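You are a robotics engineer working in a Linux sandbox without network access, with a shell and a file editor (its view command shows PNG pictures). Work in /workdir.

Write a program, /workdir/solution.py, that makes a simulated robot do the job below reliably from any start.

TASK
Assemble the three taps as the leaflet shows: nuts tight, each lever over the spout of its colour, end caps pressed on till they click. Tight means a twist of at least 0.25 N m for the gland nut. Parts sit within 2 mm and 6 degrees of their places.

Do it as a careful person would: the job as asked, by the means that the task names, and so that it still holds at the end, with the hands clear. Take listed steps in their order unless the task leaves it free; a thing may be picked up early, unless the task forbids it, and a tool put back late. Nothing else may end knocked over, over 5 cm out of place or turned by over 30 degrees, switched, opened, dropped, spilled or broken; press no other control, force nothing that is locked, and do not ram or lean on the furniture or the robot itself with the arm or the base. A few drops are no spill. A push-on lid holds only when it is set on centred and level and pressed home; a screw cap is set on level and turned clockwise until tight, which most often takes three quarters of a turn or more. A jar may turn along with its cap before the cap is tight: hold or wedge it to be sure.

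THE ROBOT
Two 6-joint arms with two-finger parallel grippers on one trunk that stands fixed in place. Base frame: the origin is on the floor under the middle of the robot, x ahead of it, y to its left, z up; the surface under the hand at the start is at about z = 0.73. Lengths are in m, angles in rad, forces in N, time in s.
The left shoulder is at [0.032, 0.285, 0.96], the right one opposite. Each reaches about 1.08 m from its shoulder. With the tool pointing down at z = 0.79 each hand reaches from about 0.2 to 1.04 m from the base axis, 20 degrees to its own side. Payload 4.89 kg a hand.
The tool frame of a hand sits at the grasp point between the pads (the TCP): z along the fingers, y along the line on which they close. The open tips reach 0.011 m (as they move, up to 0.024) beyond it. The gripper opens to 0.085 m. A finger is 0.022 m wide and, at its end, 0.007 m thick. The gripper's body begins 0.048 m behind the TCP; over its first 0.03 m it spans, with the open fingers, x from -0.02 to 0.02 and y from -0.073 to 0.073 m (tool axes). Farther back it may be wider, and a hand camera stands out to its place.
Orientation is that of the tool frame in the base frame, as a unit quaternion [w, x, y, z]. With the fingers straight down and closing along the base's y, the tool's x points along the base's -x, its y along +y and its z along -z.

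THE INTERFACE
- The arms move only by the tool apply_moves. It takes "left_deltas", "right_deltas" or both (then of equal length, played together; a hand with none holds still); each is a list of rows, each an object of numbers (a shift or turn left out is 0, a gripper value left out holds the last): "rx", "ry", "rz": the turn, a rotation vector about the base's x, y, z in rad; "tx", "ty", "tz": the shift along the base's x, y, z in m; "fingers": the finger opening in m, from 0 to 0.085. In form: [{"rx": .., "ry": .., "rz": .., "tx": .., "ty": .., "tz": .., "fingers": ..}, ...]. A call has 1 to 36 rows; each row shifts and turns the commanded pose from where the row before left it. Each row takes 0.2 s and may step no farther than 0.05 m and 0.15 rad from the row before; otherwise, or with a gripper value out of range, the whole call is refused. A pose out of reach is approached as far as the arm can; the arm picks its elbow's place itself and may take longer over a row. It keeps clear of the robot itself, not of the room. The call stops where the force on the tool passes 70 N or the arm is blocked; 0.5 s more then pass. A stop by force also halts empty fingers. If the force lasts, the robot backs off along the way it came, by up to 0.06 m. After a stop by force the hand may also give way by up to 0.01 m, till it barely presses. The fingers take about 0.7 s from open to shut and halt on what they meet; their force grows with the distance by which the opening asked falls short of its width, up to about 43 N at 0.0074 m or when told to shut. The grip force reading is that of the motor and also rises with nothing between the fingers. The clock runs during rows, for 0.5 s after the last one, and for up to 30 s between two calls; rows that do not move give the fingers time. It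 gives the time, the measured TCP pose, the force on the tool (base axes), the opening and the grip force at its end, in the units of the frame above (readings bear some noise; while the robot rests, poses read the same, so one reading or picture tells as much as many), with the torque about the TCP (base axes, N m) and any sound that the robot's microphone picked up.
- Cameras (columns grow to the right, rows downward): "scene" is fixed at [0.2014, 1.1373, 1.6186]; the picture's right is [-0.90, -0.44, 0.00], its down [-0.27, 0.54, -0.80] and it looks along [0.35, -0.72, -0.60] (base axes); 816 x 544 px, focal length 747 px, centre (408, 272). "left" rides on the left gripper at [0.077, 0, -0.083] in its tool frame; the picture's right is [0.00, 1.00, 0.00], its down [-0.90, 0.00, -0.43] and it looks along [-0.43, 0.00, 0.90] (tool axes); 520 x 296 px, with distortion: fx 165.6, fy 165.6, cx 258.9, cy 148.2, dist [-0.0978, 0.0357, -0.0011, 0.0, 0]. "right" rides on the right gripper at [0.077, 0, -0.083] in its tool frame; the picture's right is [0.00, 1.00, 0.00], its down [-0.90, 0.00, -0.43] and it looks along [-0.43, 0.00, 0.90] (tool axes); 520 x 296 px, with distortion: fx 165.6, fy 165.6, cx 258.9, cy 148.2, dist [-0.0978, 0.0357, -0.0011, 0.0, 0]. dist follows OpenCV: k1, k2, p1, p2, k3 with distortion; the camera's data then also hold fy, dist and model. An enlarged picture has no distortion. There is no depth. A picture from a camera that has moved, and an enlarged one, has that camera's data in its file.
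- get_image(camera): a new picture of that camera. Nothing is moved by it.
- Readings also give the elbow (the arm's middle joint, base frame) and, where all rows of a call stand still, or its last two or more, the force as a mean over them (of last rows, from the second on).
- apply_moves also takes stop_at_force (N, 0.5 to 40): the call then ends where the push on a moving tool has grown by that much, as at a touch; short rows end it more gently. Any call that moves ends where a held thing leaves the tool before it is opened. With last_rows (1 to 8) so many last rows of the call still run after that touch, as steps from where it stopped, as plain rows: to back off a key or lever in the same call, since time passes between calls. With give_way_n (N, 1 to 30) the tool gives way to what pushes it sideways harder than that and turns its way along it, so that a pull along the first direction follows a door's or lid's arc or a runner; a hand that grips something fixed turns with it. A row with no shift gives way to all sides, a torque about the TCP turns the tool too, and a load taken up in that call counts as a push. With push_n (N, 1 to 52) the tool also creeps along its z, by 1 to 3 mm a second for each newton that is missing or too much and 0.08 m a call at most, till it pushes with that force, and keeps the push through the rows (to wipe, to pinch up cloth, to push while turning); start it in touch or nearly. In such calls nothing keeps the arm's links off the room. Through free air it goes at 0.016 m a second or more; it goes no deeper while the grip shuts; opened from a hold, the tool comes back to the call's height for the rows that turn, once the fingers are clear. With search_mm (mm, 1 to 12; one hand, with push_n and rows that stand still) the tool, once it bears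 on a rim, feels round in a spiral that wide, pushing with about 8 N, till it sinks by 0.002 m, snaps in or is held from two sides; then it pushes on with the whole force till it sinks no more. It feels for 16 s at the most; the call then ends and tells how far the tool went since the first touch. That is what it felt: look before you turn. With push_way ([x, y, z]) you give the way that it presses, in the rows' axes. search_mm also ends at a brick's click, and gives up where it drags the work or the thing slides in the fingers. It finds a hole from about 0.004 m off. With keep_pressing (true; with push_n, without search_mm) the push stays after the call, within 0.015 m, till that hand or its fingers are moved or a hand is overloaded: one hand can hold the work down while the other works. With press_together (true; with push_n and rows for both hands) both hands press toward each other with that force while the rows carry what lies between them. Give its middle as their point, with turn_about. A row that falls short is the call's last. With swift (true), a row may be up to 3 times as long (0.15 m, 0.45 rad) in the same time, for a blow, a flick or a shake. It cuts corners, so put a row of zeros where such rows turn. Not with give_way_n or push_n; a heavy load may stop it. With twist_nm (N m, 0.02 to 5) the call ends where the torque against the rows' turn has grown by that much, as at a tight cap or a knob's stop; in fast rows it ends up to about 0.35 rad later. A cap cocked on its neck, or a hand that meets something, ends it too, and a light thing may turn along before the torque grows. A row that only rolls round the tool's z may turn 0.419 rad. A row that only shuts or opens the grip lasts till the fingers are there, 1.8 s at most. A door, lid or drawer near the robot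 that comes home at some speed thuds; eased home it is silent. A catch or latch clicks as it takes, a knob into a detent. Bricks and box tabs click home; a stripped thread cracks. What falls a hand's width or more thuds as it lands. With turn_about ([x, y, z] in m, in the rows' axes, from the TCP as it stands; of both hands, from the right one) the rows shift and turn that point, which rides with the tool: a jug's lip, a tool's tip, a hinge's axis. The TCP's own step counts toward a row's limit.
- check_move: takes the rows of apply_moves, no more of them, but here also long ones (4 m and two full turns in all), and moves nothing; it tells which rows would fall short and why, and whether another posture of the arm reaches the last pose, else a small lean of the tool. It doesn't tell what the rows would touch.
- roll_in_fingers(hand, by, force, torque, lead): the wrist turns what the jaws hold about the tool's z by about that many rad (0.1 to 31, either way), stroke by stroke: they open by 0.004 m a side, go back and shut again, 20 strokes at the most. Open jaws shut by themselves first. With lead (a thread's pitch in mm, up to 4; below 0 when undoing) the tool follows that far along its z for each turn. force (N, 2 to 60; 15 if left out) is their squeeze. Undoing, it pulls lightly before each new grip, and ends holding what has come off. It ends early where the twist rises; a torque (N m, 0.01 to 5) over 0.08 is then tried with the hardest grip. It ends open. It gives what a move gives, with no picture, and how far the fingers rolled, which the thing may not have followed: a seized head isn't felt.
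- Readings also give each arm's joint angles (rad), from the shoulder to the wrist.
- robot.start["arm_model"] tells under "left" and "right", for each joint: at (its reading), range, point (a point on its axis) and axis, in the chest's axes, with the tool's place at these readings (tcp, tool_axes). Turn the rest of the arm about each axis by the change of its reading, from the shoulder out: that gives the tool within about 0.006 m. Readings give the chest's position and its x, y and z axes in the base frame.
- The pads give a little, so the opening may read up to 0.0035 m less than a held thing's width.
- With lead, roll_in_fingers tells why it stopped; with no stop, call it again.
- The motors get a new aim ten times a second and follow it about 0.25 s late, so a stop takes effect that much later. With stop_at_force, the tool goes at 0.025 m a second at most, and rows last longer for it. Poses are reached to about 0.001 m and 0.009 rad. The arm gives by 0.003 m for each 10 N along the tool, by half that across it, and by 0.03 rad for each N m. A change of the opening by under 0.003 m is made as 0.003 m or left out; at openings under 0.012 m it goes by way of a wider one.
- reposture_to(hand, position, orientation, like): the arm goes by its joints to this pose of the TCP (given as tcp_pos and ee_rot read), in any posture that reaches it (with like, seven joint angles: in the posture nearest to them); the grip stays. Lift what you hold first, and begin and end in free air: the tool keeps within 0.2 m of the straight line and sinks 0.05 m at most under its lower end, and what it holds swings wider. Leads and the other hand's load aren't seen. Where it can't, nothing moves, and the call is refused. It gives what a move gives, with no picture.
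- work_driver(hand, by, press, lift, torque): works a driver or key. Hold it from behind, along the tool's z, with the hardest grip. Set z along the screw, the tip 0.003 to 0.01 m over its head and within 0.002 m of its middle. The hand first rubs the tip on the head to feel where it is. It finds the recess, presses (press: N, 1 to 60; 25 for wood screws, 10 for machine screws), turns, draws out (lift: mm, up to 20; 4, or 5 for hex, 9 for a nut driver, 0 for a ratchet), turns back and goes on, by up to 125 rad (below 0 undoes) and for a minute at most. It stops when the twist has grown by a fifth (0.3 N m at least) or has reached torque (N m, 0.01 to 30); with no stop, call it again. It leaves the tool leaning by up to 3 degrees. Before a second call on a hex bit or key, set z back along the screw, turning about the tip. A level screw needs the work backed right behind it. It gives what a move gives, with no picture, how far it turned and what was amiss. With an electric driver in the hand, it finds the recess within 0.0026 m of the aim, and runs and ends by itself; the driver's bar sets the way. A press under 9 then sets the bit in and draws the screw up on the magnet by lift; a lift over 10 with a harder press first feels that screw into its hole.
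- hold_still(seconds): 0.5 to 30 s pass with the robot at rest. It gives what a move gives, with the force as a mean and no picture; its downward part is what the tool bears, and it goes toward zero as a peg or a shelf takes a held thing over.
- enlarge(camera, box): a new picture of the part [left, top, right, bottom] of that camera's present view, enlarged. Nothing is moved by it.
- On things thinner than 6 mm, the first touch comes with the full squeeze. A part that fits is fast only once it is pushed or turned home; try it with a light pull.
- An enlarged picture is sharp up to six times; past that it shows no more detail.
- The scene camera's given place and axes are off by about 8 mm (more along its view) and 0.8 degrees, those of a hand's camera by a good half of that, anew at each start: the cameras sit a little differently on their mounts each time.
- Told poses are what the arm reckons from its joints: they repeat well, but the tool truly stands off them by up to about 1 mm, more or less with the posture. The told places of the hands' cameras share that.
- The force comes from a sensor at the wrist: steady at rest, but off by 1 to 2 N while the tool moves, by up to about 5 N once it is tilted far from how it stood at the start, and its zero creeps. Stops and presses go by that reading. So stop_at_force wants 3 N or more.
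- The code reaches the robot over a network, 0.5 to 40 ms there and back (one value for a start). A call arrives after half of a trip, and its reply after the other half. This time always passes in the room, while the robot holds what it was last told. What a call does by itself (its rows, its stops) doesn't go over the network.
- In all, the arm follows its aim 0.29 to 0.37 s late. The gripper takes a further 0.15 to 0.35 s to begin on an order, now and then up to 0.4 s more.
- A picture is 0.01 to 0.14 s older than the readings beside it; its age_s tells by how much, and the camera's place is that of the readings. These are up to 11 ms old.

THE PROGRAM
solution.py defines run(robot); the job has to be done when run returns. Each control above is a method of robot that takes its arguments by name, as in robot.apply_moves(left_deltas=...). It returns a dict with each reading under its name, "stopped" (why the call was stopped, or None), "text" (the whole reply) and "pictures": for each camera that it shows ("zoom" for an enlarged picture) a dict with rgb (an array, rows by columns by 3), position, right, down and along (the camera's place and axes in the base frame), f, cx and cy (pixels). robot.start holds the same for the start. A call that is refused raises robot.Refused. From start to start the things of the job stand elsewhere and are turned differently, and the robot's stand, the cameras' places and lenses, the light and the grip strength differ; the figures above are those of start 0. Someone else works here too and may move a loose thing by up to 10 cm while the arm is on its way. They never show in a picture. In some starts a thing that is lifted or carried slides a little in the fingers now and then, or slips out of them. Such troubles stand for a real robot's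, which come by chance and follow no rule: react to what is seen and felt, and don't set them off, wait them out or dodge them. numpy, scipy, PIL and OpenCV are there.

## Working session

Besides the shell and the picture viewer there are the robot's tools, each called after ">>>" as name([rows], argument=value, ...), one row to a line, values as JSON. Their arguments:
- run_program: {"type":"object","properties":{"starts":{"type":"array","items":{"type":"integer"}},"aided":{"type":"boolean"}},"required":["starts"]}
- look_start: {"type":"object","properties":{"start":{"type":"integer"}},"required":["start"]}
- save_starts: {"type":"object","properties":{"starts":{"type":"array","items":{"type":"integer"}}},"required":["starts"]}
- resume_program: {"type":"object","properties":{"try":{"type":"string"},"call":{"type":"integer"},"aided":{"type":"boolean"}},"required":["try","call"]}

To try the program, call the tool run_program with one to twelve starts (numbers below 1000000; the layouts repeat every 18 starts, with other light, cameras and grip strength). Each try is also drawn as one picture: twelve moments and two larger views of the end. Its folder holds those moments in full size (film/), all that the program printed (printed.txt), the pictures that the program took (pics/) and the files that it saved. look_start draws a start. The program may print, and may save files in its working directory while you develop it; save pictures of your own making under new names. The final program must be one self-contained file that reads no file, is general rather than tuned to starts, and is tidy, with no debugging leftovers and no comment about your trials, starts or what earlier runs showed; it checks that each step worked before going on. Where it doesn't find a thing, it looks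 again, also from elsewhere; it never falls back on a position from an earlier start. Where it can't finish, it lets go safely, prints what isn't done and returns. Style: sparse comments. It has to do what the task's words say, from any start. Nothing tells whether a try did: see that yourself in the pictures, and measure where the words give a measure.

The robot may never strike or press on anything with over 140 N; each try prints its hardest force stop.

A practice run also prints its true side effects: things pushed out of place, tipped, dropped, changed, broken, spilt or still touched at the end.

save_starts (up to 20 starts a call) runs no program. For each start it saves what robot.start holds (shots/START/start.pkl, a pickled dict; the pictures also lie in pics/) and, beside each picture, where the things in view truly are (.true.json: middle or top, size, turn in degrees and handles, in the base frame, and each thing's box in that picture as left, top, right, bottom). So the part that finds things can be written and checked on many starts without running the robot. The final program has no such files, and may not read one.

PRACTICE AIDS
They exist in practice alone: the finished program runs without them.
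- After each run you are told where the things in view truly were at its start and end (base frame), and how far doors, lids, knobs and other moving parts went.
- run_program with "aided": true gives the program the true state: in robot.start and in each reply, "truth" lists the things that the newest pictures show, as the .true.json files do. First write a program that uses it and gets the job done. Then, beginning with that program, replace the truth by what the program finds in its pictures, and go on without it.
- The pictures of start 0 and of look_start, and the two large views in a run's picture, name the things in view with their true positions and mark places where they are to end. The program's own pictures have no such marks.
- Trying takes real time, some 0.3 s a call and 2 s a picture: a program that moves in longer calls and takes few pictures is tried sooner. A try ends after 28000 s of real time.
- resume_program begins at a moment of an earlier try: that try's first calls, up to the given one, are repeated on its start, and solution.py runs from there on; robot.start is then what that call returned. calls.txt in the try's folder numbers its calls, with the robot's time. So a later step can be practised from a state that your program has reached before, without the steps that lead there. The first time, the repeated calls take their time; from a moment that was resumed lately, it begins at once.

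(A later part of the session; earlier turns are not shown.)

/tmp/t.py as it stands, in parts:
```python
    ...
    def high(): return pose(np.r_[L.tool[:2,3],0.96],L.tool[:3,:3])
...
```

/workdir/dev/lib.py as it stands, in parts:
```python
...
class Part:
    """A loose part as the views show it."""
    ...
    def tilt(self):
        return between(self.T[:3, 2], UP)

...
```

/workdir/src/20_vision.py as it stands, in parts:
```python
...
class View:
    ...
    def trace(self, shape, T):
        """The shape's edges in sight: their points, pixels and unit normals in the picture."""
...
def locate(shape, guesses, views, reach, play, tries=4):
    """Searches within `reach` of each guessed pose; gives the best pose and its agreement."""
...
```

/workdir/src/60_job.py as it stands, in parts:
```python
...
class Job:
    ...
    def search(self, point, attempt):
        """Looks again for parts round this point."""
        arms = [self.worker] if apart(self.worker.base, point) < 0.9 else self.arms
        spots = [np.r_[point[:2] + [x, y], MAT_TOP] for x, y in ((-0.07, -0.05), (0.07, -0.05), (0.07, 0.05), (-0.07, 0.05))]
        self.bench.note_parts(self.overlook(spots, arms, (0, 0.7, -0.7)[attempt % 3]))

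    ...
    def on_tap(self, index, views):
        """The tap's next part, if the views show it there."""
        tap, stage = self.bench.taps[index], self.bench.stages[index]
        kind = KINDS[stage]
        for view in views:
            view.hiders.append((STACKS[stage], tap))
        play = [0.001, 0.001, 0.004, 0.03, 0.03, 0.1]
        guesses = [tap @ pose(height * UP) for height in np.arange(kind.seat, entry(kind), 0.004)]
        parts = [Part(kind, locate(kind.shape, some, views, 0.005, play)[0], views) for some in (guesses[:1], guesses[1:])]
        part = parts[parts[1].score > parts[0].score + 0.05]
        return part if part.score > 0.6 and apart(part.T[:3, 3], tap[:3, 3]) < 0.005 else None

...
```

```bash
    def examine_tap(self, index):
        arm, tap = self.worker, self.bench.taps[index]
        kind = KINDS[self.bench.stages[index]]
        top = carry(tap, (kind.seat + kind.height) * UP)
        tool = arm.within_reach(pose(tap[:3, 3] + 0.105 * UP, downward(arm.outward(top))))
        return self.on_tap(index, self.two_views(arm, top, kind.size + 0.025, tool, 0.07))

    # ------------------------------------------------------------ taking and setting down

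    def pick(self, arm, part, grasp, rise=0.012):
        kind, hover = part.kind, above(grasp, part)
        self.travel(arm, hover, grasp.opening)
        if abs(arm.opening - grasp.opening) > 0.003:
            arm.grip(grasp.opening)
        if arm.go(grasp.tool, stride=0.004, stop_at_force=5):
            arm.go(arm.tool @ pose(-MM * UP))
        if pad_cover(kind, part.T, arm.tool) > 2 * MM:
            arm.grip(RING_SQUEEZE if kind is RINGS else 0)
            arm.load = Load(kind, centred(kind, inverse(arm.tool) @ part.T))
        self.bench.parts = [other for other in self.bench.parts if other is not part]
        if not arm.holds():
            self.let_go(arm, grasp.opening, hover)
            raise Missing(f"the {kind.name} was missed", part.middle)
        if arm.go(shifted(arm.tool, rise * UP), stride=0.005, stop_at_force=12) and arm.holds():
            self.let_go(arm, grasp.opening, hover)
            raise Missing(f"the {kind.name} is caught", part.middle)
        if arm.holds() and hover[2, 3] > arm.tool[2, 3]:
            arm.go(arm.within_reach(shifted(hover, 0.005 * UP)), stride=0.015)
        self.check_load(arm)

    def let_go(self, arm, opening, then):
        arm.grip(opening)
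        arm.load = None
        arm.go(arm.within_reach(then), stride=0.02)

    def check_load(self, arm):
        """Measures how the part sits between the fingers."""
        kind, held = arm.load
        if arm.holds():
            view = arm.look(carry(arm.tool @ held, kind.middle), kind.size + 0.014)
            view.hiders = view.hiders[:1]
            T, score = measure_held(kind, held, arm.opening, view)
            if score > 0.45 * kind.usual:
                arm.load = Load(kind, T)
                return
        raise Trouble(f"the {kind.name} is not in the hand as it was")

    def placing(self, arm, load, spots, upright):
        """Where the arm can set the part down so that the worker can go on with it."""
        spots = [spot for spot in spots if apart(arm.base, spot) < 0.9][:24:2]
        return next((tool for spot in spots for tool in placings(arm, load, spot, self.bench, self.worker, upright)), None)

    def set_down(self, arm, tool):
        kind, before = arm.load
        self.travel(arm, shifted(tool, 0.03 * UP))
        self.check_load(arm)
        arm.go(shifted(tool @ before @ inverse(arm.load.T), 0.008 * UP), stride=0.01)
        arm.touch(-0.016 * UP, 4)
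        T = arm.tool @ arm.load.T
        self.let_go(arm, kind.width + 0.013, arm.tool @ pose(-(0.03 + 0.5 * kind.height) * UP))
        part = Part(kind, self.bench.mat.rests(kind, T)[0], [arm.look(carry(T, kind.middle), kind.size + 0.02)])
        part.score = max(part.score, 1.0)
        self.bench.parts.append(part)
        return part

    def unload(self, arm):
        """Sets down by feel whatever the fingers still hold; tells where to look for it."""
        kind, held = arm.load
        self.bench.fallen.add(kind)
        if arm.grips():
            arm.go(arm.within_reach(shifted(arm.tool, max(0, RIM_TOP + 0.14 - arm.tool[2, 3]) * UP)), stride=0.01)
            spots = free_spots(self.bench, self.worker, kind, arm.tool[:3, 3])
            tool = self.placing(arm, arm.load, spots, True)
            if tool is None:
                spot = min(spots[:100], key=lambda spot: max(apart(arm.base, spot), 0.8))
                tool = pose(spot + 0.03 * UP, downward(arm.outward(spot)))
                tool = shifted(tool, np.linalg.norm(held[:3, 3]) * UP)
            with contextlib.suppress(Trouble):
                self.travel(arm, arm.within_reach(shifted(tool, 0.045 * UP)))
                arm.touch(-0.1 * UP, 4)
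        place = arm.tool[:3, 3]
        self.let_go(arm, max(arm.opening, kind.width) + 0.013, arm.tool @ pose(-0.06 * UP))
        return place

    def plan(self, part, index):
        """The arm, its grasp, and the pose for setting the part down first where it cannot go straight to the tap."""
        def load(grasp):
            return Load(part.kind, inverse(grasp.tool) @ part.T)

        if part.tilt < 45 * DEG:
            for grasp in itertools.islice(grasps(self.worker, part, self.bench, square=True), 6):
                if next(fittings(self.worker, load(grasp), self.bench.taps[index]), None) is not None:
                    return self.worker, grasp, None
        choices = [(arm, grasp) for arm in (self.worker, self.helper) if apart(arm.base, part.middle) < 1.12
                   for grasp in itertools.islice(grasps(arm, part, self.bench), 30)]
        choices.sort(key=lambda choice: choice[1].cost)
        spots = free_spots(self.bench, self.worker, part.kind, part.middle, part)
        for upright in (True, False)[:1 + (part.tilt > 45 * DEG)]:
            for arm, grasp in choices:
                lean = abs(grasp.pitch) if upright else abs(math.pi / 2 - abs(grasp.pitch))
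                tool = self.placing(arm, load(grasp), spots, upright) if lean < 56 * DEG else None
                if tool is not None:
                    return arm, grasp, tool
        return None

    def fetch(self, index):
        """Gets the tap's next part into the worker's hand."""
        kind = KINDS[self.bench.stages[index]]
        colour = self.bench.colours[index] if kind is LEVERS else None
        parts = self.bench.loose(kind, colour)
        if not parts:
            raise Missing(f"no {colour or 'further'} {kind.name} is to be seen")
        parts.sort(key=lambda part: part.tilt + apart(self.worker.base, part.middle) + 5 * max(0, 0.8 - part.score))
        part, plan = next(((part, plan) for part in parts if (plan := self.plan(part, index))), (parts[0], None))
        for _ in range(8):
            if plan is None:
                break
            arm = plan[0]
            part = self.inspect(arm, part, plan[1])
            if colour not in (None, part.colour):
                raise Trouble("that lever has another colour")
            plan = self.plan(part, index)
            if plan is None or plan[0] is not arm:
                continue
            self.pick(arm, part, plan[1])
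            if plan[2] is None:
                return
            part = self.set_down(arm, plan[2])
            plan = self.plan(part, index)
        raise Missing(f"the {kind.name} cannot be taken where it lies", part.middle)

    def take_off(self, index, part):
        """Lifts a part that has stuck on its way down off the tap."""
        arm, kind, axes = self.worker, part.kind, part.T[:3, :3]
        closings = [side * axes[:, 0] for side in SIGNS] + [along(arm.outward(part.middle) + math.pi / 2)] * (not kind.keyed)
        tools = [grasp_pose(part, frame(closing, -axes[:, 2]), 0, 0, self.bench.mat) for closing in closings]
        tool = min(tools, key=lambda tool: abs(wrapped(facing_of(tool) - arm.outward(part.middle))))
        rise = self.bench.taps[index][2, 3] + entry(kind) + 0.01 - part.T[2, 3]
        self.pick(arm, part, Grasp(tool, kind.width + 0.013, 0, 0), rise)

    # ------------------------------------------------------------ moving the bar

    def slide_bar(self, shift):
        """Slides the bar over the mat by one end of its body."""
        arm, bench = self.worker, self.bench
        tools = [bench.bar @ pose([x, 0, -0.036 + tip_reach(0.044)], downward(facing))
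                 for x in (-0.143, 0.143) for facing in (0, math.pi)]
        tools = [T for T in tools if arm.reaches(T, shifted(T, shift), shifted(T, 0.07 * UP))]
        if not tools:
            raise Trouble("the bar is out of reach")
        tool = min(tools, key=lambda T: -apart(arm.eye(T), bench.bar[:3, 3]) + apart(arm.base, T[:3, 3]))
        self.travel(arm, shifted(tool, 0.07 * UP), 0.064)
        if not arm.go(tool, stride=0.004, stop_at_force=6) and abs(arm.grip(0) - 0.044) < 0.005:
            start = arm.tool[:3, 3]
            arm.go(shifted(arm.tool, shift), stride=0.003, stop_at_force=40)
            moved = (arm.tool[:3, 3] - start) * [1, 1, 0]
            bench.set_taps([tap[:3, 3] + moved for tap in bench.taps])
            self.bar_shift += moved
        self.let_go(arm, 0.064, shifted(arm.tool, 0.09 * UP))

    def draw_bar_near(self):
        """Makes sure that the worker can get straight over each tap."""
        arm, bench = self.worker, self.bench

        def served(shift):
            places = [tap[:3, 3] + shift + 0.078 * UP for tap in bench.taps]
            return arm.reaches(*(pose(place, downward(arm.outward(place))) for place in places))

        def clear(shift):
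            points = np.vstack([carry(part.T, part.kind.shape.points) for part in bench.parts] + [bench.leaflet()])
            plate = BAR.blocks[0, :2] + [-0.008, 0.008]
            sweep = np.vstack([carry(inverse(shifted(bench.bar, share * shift)), points)[:, :2] for share in (0.5, 1)])
            return not ((sweep > plate[:, 0]) & (sweep < plate[:, 1])).all(1).any()

        if served(np.zeros(3)):
            return
        far = max((tap[:3, 3] for tap in bench.taps), key=lambda place: apart(arm.base, place))
        shifts = (-length * along(arm.outward(far) + angle) for length in np.arange(0.01, 0.16, 0.005)
                  for angle in (0, 0.3, -0.3, 0.6, -0.6))
        shift = next((shift for shift in shifts if served(shift * 0.9) and clear(shift)), None)
        if shift is None:
            raise Trouble("there is no room to draw the bar near")
        self.slide_bar(shift)
        bench.set_taps(self.calibrate(arm, [(STACKS[stage], tap) for stage, tap in zip(bench.stages, bench.taps)]))

    # ------------------------------------------------------------ fitting

    def foot(self, index):
        """The height of the held part's foot over the tap's rim."""
        return (self.worker.tool @ self.worker.load.T)[2, 3] - self.bench.taps[index][2, 3]

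    def fitting(self, index):
        tool = next(fittings(self.worker, self.worker.load, self.bench.taps[index]), None)
        if tool is None:
            raise Trouble("the tap is out of reach")
        return tool

    def sink(self, index):
        """Presses the held part down lightly, feeling round if it sticks; tells whether it has arrived."""
        arm, kind = self.worker, self.worker.load.kind
        arm.touch((kind.seat - entry(kind) - 0.008) * UP)
        for options in ({}, {"search_mm": 3}):
            for _ in range(5):
                if not arm.holds():
                    return False
                before = self.foot(index)
                arm.push(8, **options)
                options = {}
                if self.foot(index) > before - 0.0015:
                    break
            if self.foot(index) < home(kind):
                return arm.holds()
        return False

    def lower(self, index):
        """Lowers the held part onto the tap until it is home."""
        arm = self.worker
        kind = arm.load.kind
        for _ in range(4):
            if not self.sight_tap(index, self.fitting(index)):
                self.find_bar_again()
                if not (self.sight_tap(index, self.fitting(index)) or self.sight_tap(index, self.fitting(index))):
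                    raise Trouble("the tap is not to be seen")
            self.check_load(arm)
            if between(arm.load.T[:3, 2], -UP) > 12 * DEG or pad_cover(kind, arm.load.T, np.eye(4)) < 2 * MM:
                raise Trouble(f"the {kind.name} has slid in the fingers")
            tool = self.fitting(index)
            self.travel(arm, arm.within_reach(shifted(tool, 0.02 * UP)))
            arm.settle(tool, arm.load.T[:3, 3])
            if self.sink(index):
                return
            if arm.holds():
                arm.go(shifted(arm.tool, (entry(kind) + 0.01 - self.foot(index)) * UP), stride=0.005, stop_at_force=15)
            self.check_load(arm)
        raise Trouble(f"the {kind.name} does not go home")

    def tighten(self, index, nut):
        arm = self.worker
        tool = pose([*self.bench.taps[index][:2, 3], nut[2, 3] + 0.0245], downward(facing_of(arm.tool)))
        if not arm.load:
            self.travel(arm, arm.within_reach(shifted(tool, 0.07 * UP)), NUTS.width + 0.016)
            arm.go(shifted(tool, 0.04 * UP))
            if arm.go(tool, stride=0.004, stop_at_force=5):
                raise Trouble("the fingers do not get round the gland nut")
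        elif np.hypot(*arm.load.T[:2, 3]) > 0.0025 or between(arm.tool[:3, 2], -UP) > 2 * DEG:
            arm.grip(NUTS.width + 0.016)
            arm.settle(tool, [0, 0, 0.02])
        arm.load = None
        for _ in range(4):
            reply = arm.call("roll_in_fingers", hand=arm.side, by=25, force=25, torque=TORQUE, lead=2)
            if "twist" in (reply["stopped"] or ""):
                return True
        return False

    def press_cap(self, index):
        """Presses till the cap clicks, first as it is held and then with the fingertips."""
        def clicked():
            return any("snap" in sound or "click" in sound for sound in arm.sounds)

        arm = self.worker
        top = self.bench.taps[index][:3, 3] + (CAPS.seat + CAPS.height) * UP
        if arm.load:
            arm.push(26)
            self.let_go(arm, CAPS.width + 0.013, shifted(arm.tool, 0.03 * UP))
        for force in (26, 36):
            if not clicked():
                tool = pose(top + (tip_reach(0) + 0.012) * UP, downward(facing_of(arm.tool)))
                self.travel(arm, arm.within_reach(shifted(tool, 0.02 * UP)))
                arm.grip(0)
                arm.settle(tool, tip_reach(0) * UP)
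                arm.touch(-0.018 * UP)
                arm.push(force)
                arm.go(arm.within_reach(shifted(arm.tool, 0.03 * UP)))
        return clicked()

    def mount(self, index, part):
        """Puts the next part on the tap; `part` is given where that already sits there."""
        arm, bench = self.worker, self.bench
        tap, kind = bench.taps[index], KINDS[bench.stages[index]]
        if part is None or part.T[2, 3] - tap[2, 3] > home(kind):
            if part is None:
                self.draw_bar_near()
                self.fetch(index)
            else:
                self.take_off(index, part)
            arm.sounds.clear()
            self.lower(index)
        tap, T = bench.taps[index], arm.tool @ arm.load.T if arm.load else part.T
        fast = self.tighten(index, T) if kind is NUTS else self.press_cap(index) if kind is CAPS else True
        clear = shifted(arm.tool, (tap[2, 3] + 0.095 - arm.tool[2, 3]) * UP)
        self.let_go(arm, max(arm.opening, kind.width + 0.013), clear)

        def seated(part):
            return part is not None and abs(part.T[2, 3] - tap[2, 3] - kind.seat) < 0.003

        view = self.look(arm, carry(tap, (kind.seat + 0.7 * kind.height) * UP), kind.size + 0.015)
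        if not (fast and (seated(self.on_tap(index, [view])) or seated(self.examine_tap(index)))):
            raise Trouble(f"the {kind.name} is not seated")
        bench.stages[index] += 1

    # ------------------------------------------------------------ the whole job

    def recover(self, trouble, index, attempt):
        """Empties the hands and looks again for what went astray; gives the part if it is on the tap."""
        places = [place for place in trouble.args[1:] if isinstance(trouble, Missing)]
        at_tap = apart(self.worker.tool[:3, 3], self.bench.taps[index][:3, 3]) < 0.08 and not self.worker.grips()
        places += [self.unload(arm) for arm in self.arms if arm.load]
        if at_tap:
            part = self.examine_tap(index)
            if part is not None:
                return part
            self.bench.fallen.add(KINDS[self.bench.stages[index]])
            places = places or [self.bench.taps[index][:3, 3]]
        if places and attempt % 4 < 3:
            self.search(places[-1], attempt)
        elif places or isinstance(trouble, Missing):
            self.survey(attempt)
        return None

    def step(self, index):
        """Fits the tap's next part, in several attempts if need be."""
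        trouble = None
        for attempt in range(ATTEMPTS):
            try:
                return self.mount(index, self.recover(trouble, index, attempt - 1) if trouble else None)
            except self.troubles as error:
                trouble = error
        print(f"Tap {index + 1}: {trouble.args[0]}.")
        self.empty_hands()

    def empty_hands(self):
        for arm in self.arms:
            if arm.load:
                with contextlib.suppress(*self.troubles):
                    self.unload(arm)

    def assemble(self):
        bench = self.bench
        for attempt in range(4):
            with contextlib.suppress(*self.troubles):
                self.survey(attempt)
                break
        if not self.worker.calibrated:
            print("The bar with the taps was not found.")
            return
        for stage, index in itertools.product(range(len(KINDS)), range(3)):
            if bench.stages[index] == stage:
                self.step(index)

    def finish(self):
        """Leaves the hands empty and clear, and tells what is not done."""
        self.empty_hands()
        for arm in self.arms:
            with contextlib.suppress(*self.troubles):
                self.park(arm)
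        for index, stage in enumerate(self.bench.stages):
            if stage < len(KINDS):
                print(f"Not done on tap {index + 1}: {', '.join(kind.name for kind in KINDS[stage:])}.")


def run(robot):
    job = Job(robot)
    try:
        job.assemble()
    finally:
        job.finish()
E
python3 - <<'E'
def sub(f, a, b):
    s=open(f).read(); assert s.count(a)==1, (f,a,s.count(a)); open(f,'w').write(s.replace(a,b))
f='/workdir/src/50_bench.py'
sub(f,'''def free_spots(bench, worker, part):''','''def free_spots(bench, worker, kind, near, but=None):''')
sub(f,'Room(bench, part).cloud','Room(bench, but).cloud')
sub(f,'[0] - part.kind.size','[0] - kind.size')
sub(f,'np.linalg.norm(spots - part.middle, axis=1) + 6','np.linalg.norm((spots - near)[:, :2], axis=1) + 6')
sub(f,'''                hidden = BAR.hides(carry(inverse(bench.bar), [part.middle]), carry(inverse(bench.bar), arm.eye(tool)))[0]
                cost += 50 * max(0, 0.008 - gap) + 50 * (0.013 - play) + 0.5 * hidden
''','''                cost += 50 * max(0, 0.008 - gap) + 50 * (0.013 - play) + 0.5 * bench.hides(part.middle, arm.eye(tool))
''')
sub(f,'''    def vacant(self, grid''','''    def hides(self, point, eye):
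        return not unhidden(point[None], eye, [(BAR, self.bar)])[0]

    def vacant(self, grid''')
f='/workdir/dev/trace.py'
sub(f,"def _measure(r, part, views, mat):","def _measure(r, part, views, bench):")
sub(f,"""def _held(r, kind, held, tool, view):
    keep('held ' + kind.name, kind.shape, tool @ r[0], [view])""","""def _held(r, kind, held, opening, view):
    keep('held ' + kind.name, oval_ring(opening) if kind is RINGS else kind.shape, view.tool @ r[0], [view])""")
sub(f,"before=lambda s, i: dbg('MOUNT', KINDS[s.bench.stages[i]].name, i,","before=lambda s, i, p: dbg('MOUNT', KINDS[s.bench.stages[i]].name, i, 'perched' if p else '',")
sub(f,"before=lambda s, arm, part, g: dbg","before=lambda s, arm, part, g, *a: dbg")
sub(f,"""wrap(Job, 'seated', lambda r, s, i: dbg('  seated', r, last('seated ' + KINDS[s.bench.stages[i]].name)))
wrap(Job, 'recover', before=lambda s, t: dbg('TROUBLE', t))""","""def _on_tap(r, s, i, views):
    k = KINDS[s.bench.stages[i]]; T = r.T if r else LAST['r'][0]; keep('seated ' + k.name + ('' if r else ' FAIL'), k.shape, T, views)
    o = inverse(s.bench.taps[i] @ pose(k.seat * UP)) @ T
    dbg('  seated' if r else '  seated FAIL', len(views), 'off', o[:3, 3] * 1000, 'rot', turn_vector(o) / DEG, 's%.2f' % Part(k, T, views).score)
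wrap(Job, 'on_tap', _on_tap)
wrap(Job, 'recover', before=lambda s, t, *a: dbg('TROUBLE', repr(t), '' if isinstance(t, Trouble) else ''.join(traceback.format_exception(t))))
wrap(Job, 'slide_bar', lambda r, s, shift: dbg('slid bar', shift * 1000, s.bar_shift * 1000))
wrap(Job, 'unload', lambda r, s, arm: dbg('  unloaded', r * 1000))
wrap(Job, 'search', before=lambda s, p, a: dbg('SEARCH', p * 1000, a))
wrap(Job, 'finish', before=lambda s: dbg('FINISH', s.bench.stages, 'real %.0f cpu %.0f' % (time.time() - T0, time.process_time())))
_survey = Job.survey
def survey_(s, a):
    dbg('SURVEY', a)
    try: _survey(s, a)
    except Exception as e: dbg('SURVEY FAILED', ''.join(traceback.format_exception(e))); raise
Job.survey = survey_""")
sub(f,"'clock', 'left joints')","'clock', 'left joints', 'right joints')")
E
dev/build.sh dev/trace.py && python3 -c "import sys; sys.path.insert(0,'dev'); import lib" && python3 -m pyflakes dev/lib.py 2>&1 | head
```

```text
python3.13: No module named pyflakes
```

>>> run_program(starts=[108,111,114,117,119,120])

```text
start 108: the program crashed; ended at 199 s after 110 calls; force stops 0; side effects: none; picture: runs/012_start108/film.png
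truly, at the start (base frame, m): tap bar middle [0.739, 0.136, 0.782], turned -70.0 degrees; tap cartridge middle [0.778, 0.352, 0.774], turned 159.0 degrees; sealing ring middle [0.889, 0.269, 0.742], turned 49.0 degrees; chrome collar middle [0.75, -0.073, 0.743], turned -93.0 degrees; white lever middle [0.715, -0.173, 0.745], turned -80.0 degrees; tap cartridge middle [0.932, 0.405, 0.774], turned -155.0 degrees; sealing ring middle [0.807, 0.575, 0.742], turned 37.0 degrees; chrome collar middle [0.892, -0.141, 0.743], turned -53.0 degrees; orange lever middle [0.704, -0.25, 0.745], turned 27.0 degrees; tap cartridge middle [0.853, 0.484, 0.774], turned 80.0 degrees; sealing ring middle [0.728, 0.555, 0.742], turned 85.0 degrees; chrome collar middle [0.887, -0.33, 0.743], turned -47.0 degrees; blue lever middle [0.908, -0.032, 0.745], turned 3.0 degrees; gland nut middle [0.594, 0.383, 0.748], turned -46.0 degrees; end cap middle [0.645, -0.079, 0.743], turned -91.0 degrees; gland nut middle [0.661, 0.475, 0.748], turned -104.0 degrees
truly, at the end (base frame, m): tap bar middle [0.739, 0.136, 0.782], turned -70.0 degrees; tap cartridge middle [0.721, 0.23, 0.836], turned 112.0 degrees; sealing ring middle [0.889, 0.269, 0.742], turned 49.0 degrees; chrome collar middle [0.75, -0.073, 0.743], turned -93.0 degrees; white lever middle [0.715, -0.173, 0.745], turned -80.0 degrees; tap cartridge middle [0.932, 0.405, 0.774], turned -155.0 degrees; sealing ring middle [0.807, 0.575, 0.742], turned 37.0 degrees; chrome collar middle [0.892, -0.141, 0.743], turned -53.0 degrees; orange lever middle [0.704, -0.25, 0.745], turned 27.0 degrees; tap cartridge middle [0.853, 0.484, 0.774], turned 80.0 degrees; sealing ring middle [0.728, 0.555, 0.742], turned 85.0 degrees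; chrome collar middle [0.887, -0.33, 0.743], turned -47.0 degrees; blue lever middle [0.908, -0.032, 0.745], turned 3.0 degrees; gland nut middle [0.594, 0.383, 0.748], turned -46.0 degrees; end cap middle [0.645, -0.079, 0.743], turned -91.0 degrees; gland nut middle [0.661, 0.475, 0.748], turned -104.0 degrees
Not done on tap 1: cartridge, sealing ring, gland nut, collar, lever, end cap.
Not done on tap 2: cartridge, sealing ring, gland nut, collar, lever, end cap.
Not done on tap 3: cartridge, sealing ring, gland nut, collar, lever, end cap.
Traceback (most recent call last):
  File "solution.py", line 1778, in run
    job.assemble()
    ~~~~~~~~~~~~^^
  File "solution.py", line 1762, in assemble
    self.step(index)
    ~~~~~~~~~^^^^^^^
  File "solution.py", line 1739, in step
    return self.mount(index, self.recover(trouble, index, attempt - 1) if trouble else None)
           ~~~~~~~~~~^^^^^^^^^^^^^^^^^^^^^^^^^^^^^^^^^^^^^^^^^^^^^^^^^^^^^^^^^^^^^^^^^^^^^^^
  File "solution.py", line 1797, in g
    r = f(*a, **k)
  File "solution.py", line 1711, in mount
    if not (fast and (seated(self.on_tap(index, [view])) or seated(self.examine_tap(index)))):
                             ~~~~~~~~~~~^^^^^^^^^^^^^^^
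  File "solution.py", line 1797, in g
    r = f(*a, **k)
  File "solution.py", line 1412, in on_tap
    part = parts[parts[1].score > parts[0].score + 0.05]
           ~~~~~^^^^^^^^^^^^^^^^^^^^^^^^^^^^^^^^^^^^^^^^
TypeError: list indices must be integers or slices, not numpy.bool

start 111: the program crashed; ended at 200 s after 117 calls; force stops 0; side effects: none; picture: runs/012_start111/film.png
truly, at the start (base frame, m): tap bar middle [0.725, 0.19, 0.782], turned -90.0 degrees; tap cartridge middle [0.846, 0.389, 0.774], turned -114.0 degrees; sealing ring middle [0.852, 0.295, 0.742], turned -88.0 degrees; chrome collar middle [0.827, -0.006, 0.743], turned -14.0 degrees; white lever middle [0.701, -0.105, 0.745], turned -90.0 degrees; tap cartridge middle [0.84, 0.456, 0.774], turned -147.0 degrees; sealing ring middle [0.749, 0.412, 0.742], turned -20.0 degrees; chrome collar middle [0.717, -0.269, 0.743], turned 1.0 degrees; orange lever middle [0.741, -0.198, 0.745], turned -30.0 degrees; tap cartridge middle [0.784, 0.727, 0.742], turned -15.0 degrees; sealing ring middle [0.687, 0.589, 0.742], turned -147.0 degrees; chrome collar middle [0.808, -0.263, 0.743], turned 140.0 degrees; blue lever middle [0.851, 0.184, 0.745], turned 124.0 degrees; gland nut middle [0.506, 0.085, 0.74], turned -142.0 degrees; end cap middle [0.628, 0.007, 0.743], turned 93.0 degrees; gland nut middle [0.512, 0.31, 0.745], turned 16.0 degrees
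truly, at the end (base frame, m): tap bar middle [0.725, 0.19, 0.782], turned -90.0 degrees; tap cartridge middle [0.846, 0.389, 0.774], turned -114.0 degrees; sealing ring middle [0.852, 0.295, 0.742], turned -88.0 degrees; chrome collar middle [0.827, -0.006, 0.743], turned -14.0 degrees; white lever middle [0.701, -0.105, 0.745], turned -90.0 degrees; tap cartridge middle [0.74, 0.285, 0.836], turned -88.0 degrees; sealing ring middle [0.749, 0.412, 0.742], turned -20.0 degrees; chrome collar middle [0.717, -0.269, 0.743], turned 1.0 degrees; orange lever middle [0.741, -0.198, 0.745], turned -30.0 degrees; tap cartridge middle [0.784, 0.727, 0.742], turned -15.0 degrees; sealing ring middle [0.687, 0.589, 0.742], turned -147.0 degrees; chrome collar middle [0.808, -0.263, 0.743], turned 140.0 degrees; blue lever middle [0.851, 0.184, 0.745], turned 124.0 degrees; gland nut middle [0.506, 0.085, 0.74], turned -142.0 degrees; end cap middle [0.628, 0.007, 0.743], turned 93.0 degrees; gland nut middle [0.512, 0.31, 0.745], turned 16.0 degrees
Not done on tap 1: cartridge, sealing ring, gland nut, collar, lever, end cap.
Not done on tap 2: cartridge, sealing ring, gland nut, collar, lever, end cap.
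Not done on tap 3: cartridge, sealing ring, gland nut, collar, lever, end cap.
Traceback (most recent call last):
  File "solution.py", line 1778, in run
    job.assemble()
    ~~~~~~~~~~~~^^
  File "solution.py", line 1762, in assemble
    self.step(index)
    ~~~~~~~~~^^^^^^^
  File "solution.py", line 1739, in step
    return self.mount(index, self.recover(trouble, index, attempt - 1) if trouble else None)
           ~~~~~~~~~~^^^^^^^^^^^^^^^^^^^^^^^^^^^^^^^^^^^^^^^^^^^^^^^^^^^^^^^^^^^^^^^^^^^^^^^
  File "solution.py", line 1797, in g
    r = f(*a, **k)
  File "solution.py", line 1711, in mount
    if not (fast and (seated(self.on_tap(index, [view])) or seated(self.examine_tap(index)))):
                             ~~~~~~~~~~~^^^^^^^^^^^^^^^
  File "solution.py", line 1797, in g
    r = f(*a, **k)
  File "solution.py", line 1412, in on_tap
    part = parts[parts[1].score > parts[0].score + 0.05]
           ~~~~~^^^^^^^^^^^^^^^^^^^^^^^^^^^^^^^^^^^^^^^^
TypeError: list indices must be integers or slices, not numpy.bool

start 114: the program crashed; ended at 246 s after 149 calls; force stops 0; side effects: none; picture: runs/012_start114/film.png
truly, at the start (base frame, m): tap bar middle [0.849, 0.084, 0.782], turned -3.0 degrees; tap cartridge middle [0.823, 0.355, 0.774], turned -17.0 degrees; sealing ring middle [0.978, 0.402, 0.742], turned -148.0 degrees; chrome collar middle [0.937, -0.021, 0.743], turned -91.0 degrees; white lever middle [0.796, -0.116, 0.745], turned -125.0 degrees; tap cartridge middle [1.007, 0.578, 0.774], turned 88.0 degrees; sealing ring middle [0.861, 0.632, 0.742], turned -145.0 degrees; chrome collar middle [0.873, -0.088, 0.743], turned -100.0 degrees; orange lever middle [0.918, -0.229, 0.745], turned -4.0 degrees; tap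 cartridge middle [0.918, 0.533, 0.774], turned 27.0 degrees; sealing ring middle [0.866, 0.546, 0.742], turned 76.0 degrees; chrome collar middle [1.014, -0.081, 0.743], turned -111.0 degrees; blue lever middle [0.904, 0.215, 0.745], turned 170.0 degrees; gland nut middle [0.766, 0.287, 0.748], turned 65.0 degrees; end cap middle [0.688, 0.198, 0.743], turned 173.0 degrees; gland nut middle [0.713, 0.476, 0.748], turned -48.0 degrees
truly, at the end (base frame, m): tap bar middle [0.849, 0.084, 0.782], turned -3.0 degrees; tap cartridge middle [0.754, 0.103, 0.836], turned -3.0 degrees; sealing ring middle [0.978, 0.402, 0.742], turned -148.0 degrees; chrome collar middle [0.937, -0.021, 0.743], turned -91.0 degrees; white lever middle [0.796, -0.116, 0.745], turned -125.0 degrees; tap cartridge middle [1.007, 0.578, 0.774], turned 88.0 degrees; sealing ring middle [0.861, 0.632, 0.742], turned -145.0 degrees; chrome collar middle [0.873, -0.088, 0.743], turned -100.0 degrees; orange lever middle [0.918, -0.229, 0.745], turned -4.0 degrees; tap cartridge middle [0.918, 0.533, 0.774], turned 27.0 degrees; sealing ring middle [0.866, 0.546, 0.742], turned 76.0 degrees; chrome collar middle [1.014, -0.081, 0.743], turned -111.0 degrees; blue lever middle [0.904, 0.215, 0.745], turned 170.0 degrees; gland nut middle [0.766, 0.287, 0.748], turned 65.0 degrees; end cap middle [0.688, 0.198, 0.743], turned 173.0 degrees; gland nut middle [0.713, 0.476, 0.748], turned -48.0 degrees
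Not done on tap 1: cartridge, sealing ring, gland nut, collar, lever, end cap.
Not done on tap 2: cartridge, sealing ring, gland nut, collar, lever, end cap.
Not done on tap 3: cartridge, sealing ring, gland nut, collar, lever, end cap.
Traceback (most recent call last):
  File "solution.py", line 1778, in run
    job.assemble()
    ~~~~~~~~~~~~^^
  File "solution.py", line 1762, in assemble
    self.step(index)
    ~~~~~~~~~^^^^^^^
  File "solution.py", line 1739, in step
    return self.mount(index, self.recover(trouble, index, attempt - 1) if trouble else None)
           ~~~~~~~~~~^^^^^^^^^^^^^^^^^^^^^^^^^^^^^^^^^^^^^^^^^^^^^^^^^^^^^^^^^^^^^^^^^^^^^^^
  File "solution.py", line 1797, in g
    r = f(*a, **k)
  File "solution.py", line 1711, in mount
    if not (fast and (seated(self.on_tap(index, [view])) or seated(self.examine_tap(index)))):
                             ~~~~~~~~~~~^^^^^^^^^^^^^^^
  File "solution.py", line 1797, in g
    r = f(*a, **k)
  File "solution.py", line 1412, in on_tap
    part = parts[parts[1].score > parts[0].score + 0.05]
           ~~~~~^^^^^^^^^^^^^^^^^^^^^^^^^^^^^^^^^^^^^^^^
TypeError: list indices must be integers or slices, not numpy.bool

start 117: the program crashed; ended at 215 s after 133 calls; force stops 0; side effects: none; picture: runs/012_start117/film.png
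truly, at the start (base frame, m): tap bar middle [0.658, 0.361, 0.782], turned 82.0 degrees; tap cartridge middle [0.811, 0.322, 0.774], turned 92.0 degrees; sealing ring middle [0.772, 0.458, 0.742], turned 126.0 degrees; chrome collar middle [0.805, 0.025, 0.743], turned -90.0 degrees; white lever middle [0.724, -0.054, 0.745], turned -41.0 degrees; tap cartridge middle [0.778, 0.693, 0.774], turned 79.0 degrees; sealing ring middle [0.649, 0.641, 0.742], turned -34.0 degrees; chrome collar middle [0.821, -0.069, 0.743], turned -128.0 degrees; orange lever middle [0.652, -0.227, 0.743], turned 43.0 degrees; tap cartridge middle [0.949, 0.562, 0.742], turned -97.0 degrees; sealing ring middle [0.796, 0.63, 0.742], turned -86.0 degrees; chrome collar middle [0.868, 0.086, 0.743], turned -92.0 degrees; blue lever middle [0.721, 0.026, 0.745], turned -55.0 degrees; gland nut middle [0.513, 0.524, 0.745], turned 3.0 degrees; end cap middle [0.635, 0.11, 0.743], turned -167.0 degrees; gland nut middle [0.519, 0.609, 0.746], turned -48.0 degrees
truly, at the end (base frame, m): tap bar middle [0.658, 0.361, 0.782], turned 82.0 degrees; tap cartridge middle [0.63, 0.268, 0.836], turned 83.0 degrees; sealing ring middle [0.772, 0.458, 0.742], turned 126.0 degrees; chrome collar middle [0.805, 0.025, 0.743], turned -90.0 degrees; white lever middle [0.724, -0.054, 0.745], turned -41.0 degrees; tap cartridge middle [0.778, 0.693, 0.774], turned 79.0 degrees; sealing ring middle [0.649, 0.641, 0.742], turned -34.0 degrees; chrome collar middle [0.821, -0.069, 0.743], turned -128.0 degrees; orange lever middle [0.652, -0.227, 0.743], turned 43.0 degrees; tap cartridge middle [0.949, 0.562, 0.742], turned -97.0 degrees; sealing ring middle [0.796, 0.63, 0.742], turned -86.0 degrees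; chrome collar middle [0.868, 0.086, 0.743], turned -92.0 degrees; blue lever middle [0.721, 0.026, 0.745], turned -55.0 degrees; gland nut middle [0.513, 0.524, 0.745], turned 3.0 degrees; end cap middle [0.635, 0.11, 0.743], turned -167.0 degrees; gland nut middle [0.519, 0.609, 0.746], turned -48.0 degrees
Not done on tap 1: cartridge, sealing ring, gland nut, collar, lever, end cap.
Not done on tap 2: cartridge, sealing ring, gland nut, collar, lever, end cap.
Not done on tap 3: cartridge, sealing ring, gland nut, collar, lever, end cap.
Traceback (most recent call last):
  File "solution.py", line 1778, in run
    job.assemble()
    ~~~~~~~~~~~~^^
  File "solution.py", line 1762, in assemble
    self.step(index)
    ~~~~~~~~~^^^^^^^
  File "solution.py", line 1739, in step
    return self.mount(index, self.recover(trouble, index, attempt - 1) if trouble else None)
           ~~~~~~~~~~^^^^^^^^^^^^^^^^^^^^^^^^^^^^^^^^^^^^^^^^^^^^^^^^^^^^^^^^^^^^^^^^^^^^^^^
  File "solution.py", line 1797, in g
    r = f(*a, **k)
  File "solution.py", line 1711, in mount
    if not (fast and (seated(self.on_tap(index, [view])) or seated(self.examine_tap(index)))):
                             ~~~~~~~~~~~^^^^^^^^^^^^^^^
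  File "solution.py", line 1797, in g
    r = f(*a, **k)
  File "solution.py", line 1412, in on_tap
    part = parts[parts[1].score > parts[0].score + 0.05]
           ~~~~~^^^^^^^^^^^^^^^^^^^^^^^^^^^^^^^^^^^^^^^^
TypeError: list indices must be integers or slices, not numpy.bool

start 119: the program crashed; ended at 200 s after 114 calls; force stops 0; side effects: none; picture: runs/012_start119/film.png
truly, at the start (base frame, m): tap bar middle [0.82, 0.289, 0.782], turned 4.0 degrees; tap cartridge middle [0.94, 0.405, 0.774], turned -90.0 degrees; sealing ring middle [0.847, 0.121, 0.742], turned 57.0 degrees; chrome collar middle [0.999, -0.03, 0.743], turned -84.0 degrees; white lever middle [0.851, -0.105, 0.745], turned -90.0 degrees; tap cartridge middle [0.984, 0.419, 0.774], turned 45.0 degrees; sealing ring middle [0.992, 0.491, 0.742], turned -116.0 degrees; chrome collar middle [0.82, -0.234, 0.743], turned -87.0 degrees; orange lever middle [0.937, -0.226, 0.745], turned 59.0 degrees; tap cartridge middle [0.873, 0.421, 0.774], turned 135.0 degrees; sealing ring middle [1.034, 0.441, 0.74], turned -84.0 degrees; chrome collar middle [0.983, -0.14, 0.743], turned 168.0 degrees; blue lever middle [0.851, -0.002, 0.745], turned 147.0 degrees; gland nut middle [0.69, 0.411, 0.748], turned 110.0 degrees; end cap middle [0.77, 0.096, 0.743], turned -79.0 degrees; gland nut middle [0.759, 0.58, 0.748], turned -93.0 degrees
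truly, at the end (base frame, m): tap bar middle [0.82, 0.289, 0.782], turned 4.0 degrees; tap cartridge middle [0.94, 0.405, 0.774], turned -90.0 degrees; sealing ring middle [0.847, 0.121, 0.742], turned 57.0 degrees; chrome collar middle [0.999, -0.03, 0.743], turned -84.0 degrees; white lever middle [0.851, -0.105, 0.745], turned -90.0 degrees; tap cartridge middle [0.984, 0.419, 0.774], turned 45.0 degrees; sealing ring middle [0.992, 0.491, 0.742], turned -116.0 degrees; chrome collar middle [0.82, -0.234, 0.743], turned -87.0 degrees; orange lever middle [0.937, -0.226, 0.745], turned 59.0 degrees; tap cartridge middle [0.724, 0.297, 0.836], turned -175.0 degrees; sealing ring middle [1.034, 0.441, 0.74], turned -84.0 degrees; chrome collar middle [0.983, -0.14, 0.743], turned 168.0 degrees; blue lever middle [0.851, -0.002, 0.745], turned 147.0 degrees; gland nut middle [0.69, 0.411, 0.748], turned 110.0 degrees; end cap middle [0.77, 0.096, 0.743], turned -79.0 degrees; gland nut middle [0.759, 0.58, 0.748], turned -93.0 degrees
Not done on tap 1: cartridge, sealing ring, gland nut, collar, lever, end cap.
Not done on tap 2: cartridge, sealing ring, gland nut, collar, lever, end cap.
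Not done on tap 3: cartridge, sealing ring, gland nut, collar, lever, end cap.
Traceback (most recent call last):
  File "solution.py", line 1778, in run
    job.assemble()
    ~~~~~~~~~~~~^^
  File "solution.py", line 1762, in assemble
    self.step(index)
    ~~~~~~~~~^^^^^^^
  File "solution.py", line 1739, in step
    return self.mount(index, self.recover(trouble, index, attempt - 1) if trouble else None)
           ~~~~~~~~~~^^^^^^^^^^^^^^^^^^^^^^^^^^^^^^^^^^^^^^^^^^^^^^^^^^^^^^^^^^^^^^^^^^^^^^^
  File "solution.py", line 1797, in g
    r = f(*a, **k)
  File "solution.py", line 1711, in mount
    if not (fast and (seated(self.on_tap(index, [view])) or seated(self.examine_tap(index)))):
                             ~~~~~~~~~~~^^^^^^^^^^^^^^^
  File "solution.py", line 1797, in g
    r = f(*a, **k)
  File "solution.py", line 1412, in on_tap
    part = parts[parts[1].score > parts[0].score + 0.05]
           ~~~~~^^^^^^^^^^^^^^^^^^^^^^^^^^^^^^^^^^^^^^^^
TypeError: list indices must be integers or slices, not numpy.bool

start 120: the program crashed; ended at 199 s after 113 calls; force stops 0; side effects: none; picture: runs/012_start120/film.png
truly, at the start (base frame, m): tap bar middle [0.72, 0.165, 0.782], turned -90.0 degrees; tap cartridge middle [0.818, 0.264, 0.774], turned 130.0 degrees; sealing ring middle [0.829, 0.36, 0.742], turned -105.0 degrees; chrome collar middle [0.854, 0.088, 0.743], turned 156.0 degrees; white lever middle [0.709, -0.139, 0.745], turned -74.0 degrees; tap cartridge middle [0.954, 0.507, 0.742], turned 101.0 degrees; sealing ring middle [0.706, 0.4, 0.742], turned -127.0 degrees; chrome collar middle [0.713, -0.299, 0.742], turned 82.0 degrees; orange lever middle [0.635, -0.227, 0.745], turned -167.0 degrees; tap cartridge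 middle [0.793, 0.472, 0.774], turned 67.0 degrees; sealing ring middle [0.871, 0.306, 0.742], turned -31.0 degrees; chrome collar middle [0.837, -0.279, 0.743], turned 162.0 degrees; blue lever middle [0.848, 0.005, 0.745], turned -58.0 degrees; gland nut middle [0.57, 0.358, 0.748], turned -162.0 degrees; end cap middle [0.623, -0.006, 0.743], turned 75.0 degrees; gland nut middle [0.567, 0.291, 0.748], turned 179.0 degrees
truly, at the end (base frame, m): tap bar middle [0.72, 0.165, 0.782], turned -90.0 degrees; tap cartridge middle [0.818, 0.264, 0.774], turned 130.0 degrees; sealing ring middle [0.829, 0.36, 0.742], turned -105.0 degrees; chrome collar middle [0.854, 0.088, 0.743], turned 156.0 degrees; white lever middle [0.709, -0.139, 0.745], turned -74.0 degrees; tap cartridge middle [0.954, 0.507, 0.742], turned 101.0 degrees; sealing ring middle [0.706, 0.4, 0.742], turned -127.0 degrees; chrome collar middle [0.713, -0.299, 0.742], turned 82.0 degrees; orange lever middle [0.635, -0.227, 0.745], turned -167.0 degrees; tap cartridge middle [0.734, 0.26, 0.836], turned 89.0 degrees; sealing ring middle [0.871, 0.306, 0.742], turned -31.0 degrees; chrome collar middle [0.837, -0.279, 0.743], turned 162.0 degrees; blue lever middle [0.848, 0.005, 0.745], turned -58.0 degrees; gland nut middle [0.57, 0.358, 0.748], turned -162.0 degrees; end cap middle [0.623, -0.006, 0.743], turned 75.0 degrees; gland nut middle [0.567, 0.291, 0.748], turned 179.0 degrees
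Not done on tap 1: cartridge, sealing ring, gland nut, collar, lever, end cap.
Not done on tap 2: cartridge, sealing ring, gland nut, collar, lever, end cap.
Not done on tap 3: cartridge, sealing ring, gland nut, collar, lever, end cap.
Traceback (most recent call last):
  File "solution.py", line 1778, in run
    job.assemble()
    ~~~~~~~~~~~~^^
  File "solution.py", line 1762, in assemble
    self.step(index)
    ~~~~~~~~~^^^^^^^
  File "solution.py", line 1739, in step
    return self.mount(index, self.recover(trouble, index, attempt - 1) if trouble else None)
           ~~~~~~~~~~^^^^^^^^^^^^^^^^^^^^^^^^^^^^^^^^^^^^^^^^^^^^^^^^^^^^^^^^^^^^^^^^^^^^^^^
  File "solution.py", line 1797, in g
    r = f(*a, **k)
  File "solution.py", line 1711, in mount
    if not (fast and (seated(self.on_tap(index, [view])) or seated(self.examine_tap(index)))):
                             ~~~~~~~~~~~^^^^^^^^^^^^^^^
  File "solution.py", line 1797, in g
    r = f(*a, **k)
  File "solution.py", line 1412, in on_tap
    part = parts[parts[1].score > parts[0].score + 0.05]
           ~~~~~^^^^^^^^^^^^^^^^^^^^^^^^^^^^^^^^^^^^^^^^
TypeError: list indices must be integers or slices, not numpy.bool
```

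```bash
cd /workdir && python3 - <<'E'
f='src/60_job.py'; s=open(f).read()
a='''        parts = [Part(kind, locate(kind.shape, some, views, 0.005, play)[0], views) for some in (guesses[:1], guesses[1:])]
        part = parts[parts[1].score > parts[0].score + 0.05]
'''
b='''        low, high = (Part(kind, locate(kind.shape, some, views, 0.005, play)[0], views) for some in (guesses[:1], guesses[1:]))
        part = high if high.score > low.score + 0.05 else low
'''
assert a in s; open(f,'w').write(s.replace(a,b))
E
cat > dev/sum.py <<'E'
import sys,re,glob
# sum.py RUN : survey summary of each start
for d in sorted(glob.glob(f'/workdir/runs/{sys.argv[1]}*/trace.txt')):
    L=open(d).read().split('\n'); print('==',d.split('/')[-2])
    i=next((k for k,l in enumerate(L) if 'MOUNT' in l),len(L))
    j=max(k for k,l in enumerate(L[:i]) if 'parts:' in l)
    for l in L[:j+1]:
        if re.search('find_bar|calibrated|FAILED',l) or l is L[j]: print(l[:170])
    out={}
    for l in L[j+1:i]:
        m=re.search(r'([a-z ]+) \[.*tilt(\d+).* s([\d.]+) w',l)
        if m: out.setdefault(m[1].strip(),[]).append(m[3]+('t'+m[2] if int(m[2])>3 else ''))
    print('   ',' | '.join(k+' '+' '.join(v) for k,v in out.items()))
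E
python3 dev/sum.py 012; sed -n '/MOUNT/,$p' runs/012_start114/trace.txt | cut -c1-220
```

```text
== 012_start108
    40 find_bar True (array([750.7, 144.3, 825.4]), -70.2, ['white', 'orange', 'blue'], array([  1.1,  38.1, -27.7]))
    72 calibrated left [-1.6  0.7  0.1 -6.7 -7.2 -7.5] [719.8 229.5 826.4 752.5 140.2 826.6 785.3  50.8 826.5]
   125 calibrated right [ 0.1  2.5 -4.8  3.3 -0.3  0.8] [ 642.9 -239.8  738.7]
   125 parts: 20 mat [757.5 133.9] [347.9 917.4] leaflet [-250.  220.]
    cartridge 1.23 1.10t104 1.04 | sealing ring 1.18 1.13 1.13 | gland nut 1.14t8 1.11 1.07 | collar 1.05 1.04 1.00t23 | lever 1.09 1.07 1.07 0.69 0.60t9 | end cap 0.90 0.84 0.81
== 012_start111
    39 find_bar True (array([734.7, 191.6, 824.9]), -90.0, ['white', 'orange', 'blue'], array([  6.4,  49.2, -27.6]))
    70 calibrated left [  0.6   2.3  -3.  -14.5  -2.4 -11.5] [740.5 284.3 824.5 740.4 189.2 825.4 740.5  94.3 825.3]
   122 calibrated right [ 0.5  1.1 11.5 -5.1 -3.8 -8. ] [ 611.  -229.3  737.8]
   122 parts: 20 mat [705.  188.6] [348.8 919.3] leaflet [-220.  250.]
    cartridge 1.18 1.13 1.00t93 0.66 | sealing ring 1.13 1.12 1.09 | gland nut 1.10 1.09 1.06t10 | collar 1.08 1.05 1.04 | lever 1.13 1.10 1.03 0.66t9 | end cap 0.83 0.79 0.72
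== 012_start114
    38 find_bar True (array([849.2, 102.3, 825.5]), 0.2, ['white', 'orange', 'blue'], array([  4.3,  34.8, -28.6]))
    70 calibrated left [ 1.5 -4.4  3.6 -2.6 -8.8 -2.5] [753.6 104.4 824.7 848.6 100.2 825.1 943.5  95.8 824.8]
   124 calibrated right [  2.5  -4.   -8.6  -6.3 -10.6   0.2] [ 741.2 -234.6  738.6]
   124 parts: 20 mat [839.4 197.8] [349.3 919.2] leaflet [-140.  330.]
    cartridge 1.18 1.12 0.84t101 0.61 | sealing ring 1.12 1.10 1.10 | gland nut 1.10 1.08 1.08 0.67 | collar 1.09 1.02 0.80t23 | lever 1.08 1.08 1.06 | end cap 0.88 0.88 0.87
== 012_start117
    41 find_bar True (array([650.3, 359.9, 825.2]), 82.0, ['white', 'orange', 'blue'], array([  2.2,  39.7, -30.2]))
    72 calibrated left [ 2.3 -4.3 -2.4  3.7 -1.8  9.5] [631.9 269.2 825.7 644.7 363.4 825.6 657.6 457.5 825.6]
   116 calibrated right [ 1.3  1.8 -6.4  4.3 -8.7  0.8] [ 621.7 -156.1  739.7]
   116 parts: 20 mat [706.7 240.1] [350.  919.5] leaflet [-220.  250.]
    cartridge 1.25 1.13 1.04t92 0.66 | sealing ring 1.16 1.16 1.15 | gland nut 1.11 1.08t16 1.05t9 | collar 1.19 1.12 1.10 | lever 1.09 1.06 0.97 0.61t9 | end cap 0.84 0.82 0.80
== 012_start119
    38 find_bar True (array([819.4, 301.6, 825.6]), 4.0, ['white', 'orange', 'blue'], array([ -9.5,  36.7, -32. ]))
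    70 calibrated left [ 0.4 -0.2  3.6 -2.2  3.   5.2] [725.8 297.7 826.2 820.5 304.3 826.3 915.3 310.8 826.2]
   123 calibrated right [ 2.7 -1.8  2.1  3.7  6.   2. ] [ 741.4 -175.   739.5]
   123 parts: 18 mat [855.8 189.2] [348.  917.4] leaflet [-280.  190.]
    cartridge 1.08 1.04 | sealing ring 1.11 1.05 0.84t24 | gland nut 1.13 1.08 1.08 | collar 1.08 1.06 1.03 | lever 1.13 1.10 1.07 0.64 | end cap 0.84 0.82 0.82
== 012_start120
    39 find_bar True (array([728.6, 161.7, 825.4]), -90.3, ['white', 'orange', 'blue'], array([  2.4,  44.6, -10.6]))
    71 calibrated left [ 0.6  2.2  7.4 -1.4  7.   3.3] [733.  260.  825.4 733.2 164.9 825.5 733.4  69.8 825.6]
   124 calibrated right [ 4.4  0.9 -6.7  0.2 -4.1  8.7] [ 589.4 -248.9  739. ]
   124 parts: 22 mat [698.7 165.5] [349.6 917. ] leaflet [-290.  180.]
    cartridge 1.26 1.08 0.95t91 0.61 | sealing ring 1.15 1.11 1.07 | gland nut 1.09 1.06 0.98t16 | collar 1.03 1.01 0.95t16 | lever 1.11 1.10 1.06 0.67t9 0.67 0.63t9 | end cap 0.86 0.82 0.81
   124 MOUNT cartridge 0  real 229 cpu 65
   170     {'stop_at_force': 6} tcp [705.7 106.7 811.1] F [-0.9 -0.1  0.7] o 64.4 g 0 
   172     {'fingers': 0.0} tcp [705.4 106.4 812. ] F [-1.3 -0.2  3.5] o 0.0 g 27 
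   174     {'fingers': 0.064} tcp [705.4 106.5 810.5] F [-0.1  0.2  0.7] o 64.4 g 0 
   176 slid bar [-99.9   5.2  -0. ] [0. 0. 0.]
   204 calibrated left [ 1.5 -3.7  2.9 -0.8 -8.7 -3.1] [753.7 104.4 826.1 848.6 100.1 825.8 943.6  95.9 825.5]
   212   measured cartridge [822.5 355.6 773.2] tilt0 yaw163 s1.33 w0.44 sh0.72 [0.67, 0.7] moved 0.8 
   212   pick left facing -0 pitch 0 open 29 cost 0.01
   218     {'stop_at_force': 5} tcp [822.9 355.6 791. ] F [0.2 0.3 0.2] o 28.4 g 0 
   219     {'fingers': 0.0} tcp [822.9 355.5 791.1] F [ 0.  -0.4  0.7] o 16.0 g 37 
   220     {'stop_at_force': 12} z 749.3 F [ 0.  -0.1 -0.8] o 16.0 g 37 
   222   held [-0.5  0.6 54.2] d [-1.   0.6 -0.1] tilt 0.4 score 0.59
   227   tap True off [-0.2  0.2 -0. ] rot [-0.  0.  0.] score 0.88
   227   held [-0.6  0.5 54.2] d [-0.1 -0.1 -0.1] tilt 0.5 score 0.64
   236     {'stop_at_force': 5.0} foot [  0.9  -0.1 -27.3] F [1.  0.  1.2] o 16.0 g 36 ['stopped in row 13 (left hand): touch']
   238     {'push_n': 8} foot [  0.9  -0.3 -27.4] F [1.5 1.8 6.4] o 16.0 g 37 
   240     {'fingers': 0.0288} foot [  0.9  -0.3 -27.4] F [-0.1  0.3  0.9] o 28.4 g 0 
   242 FINISH [0, 0, 0] real 343 cpu 69
```

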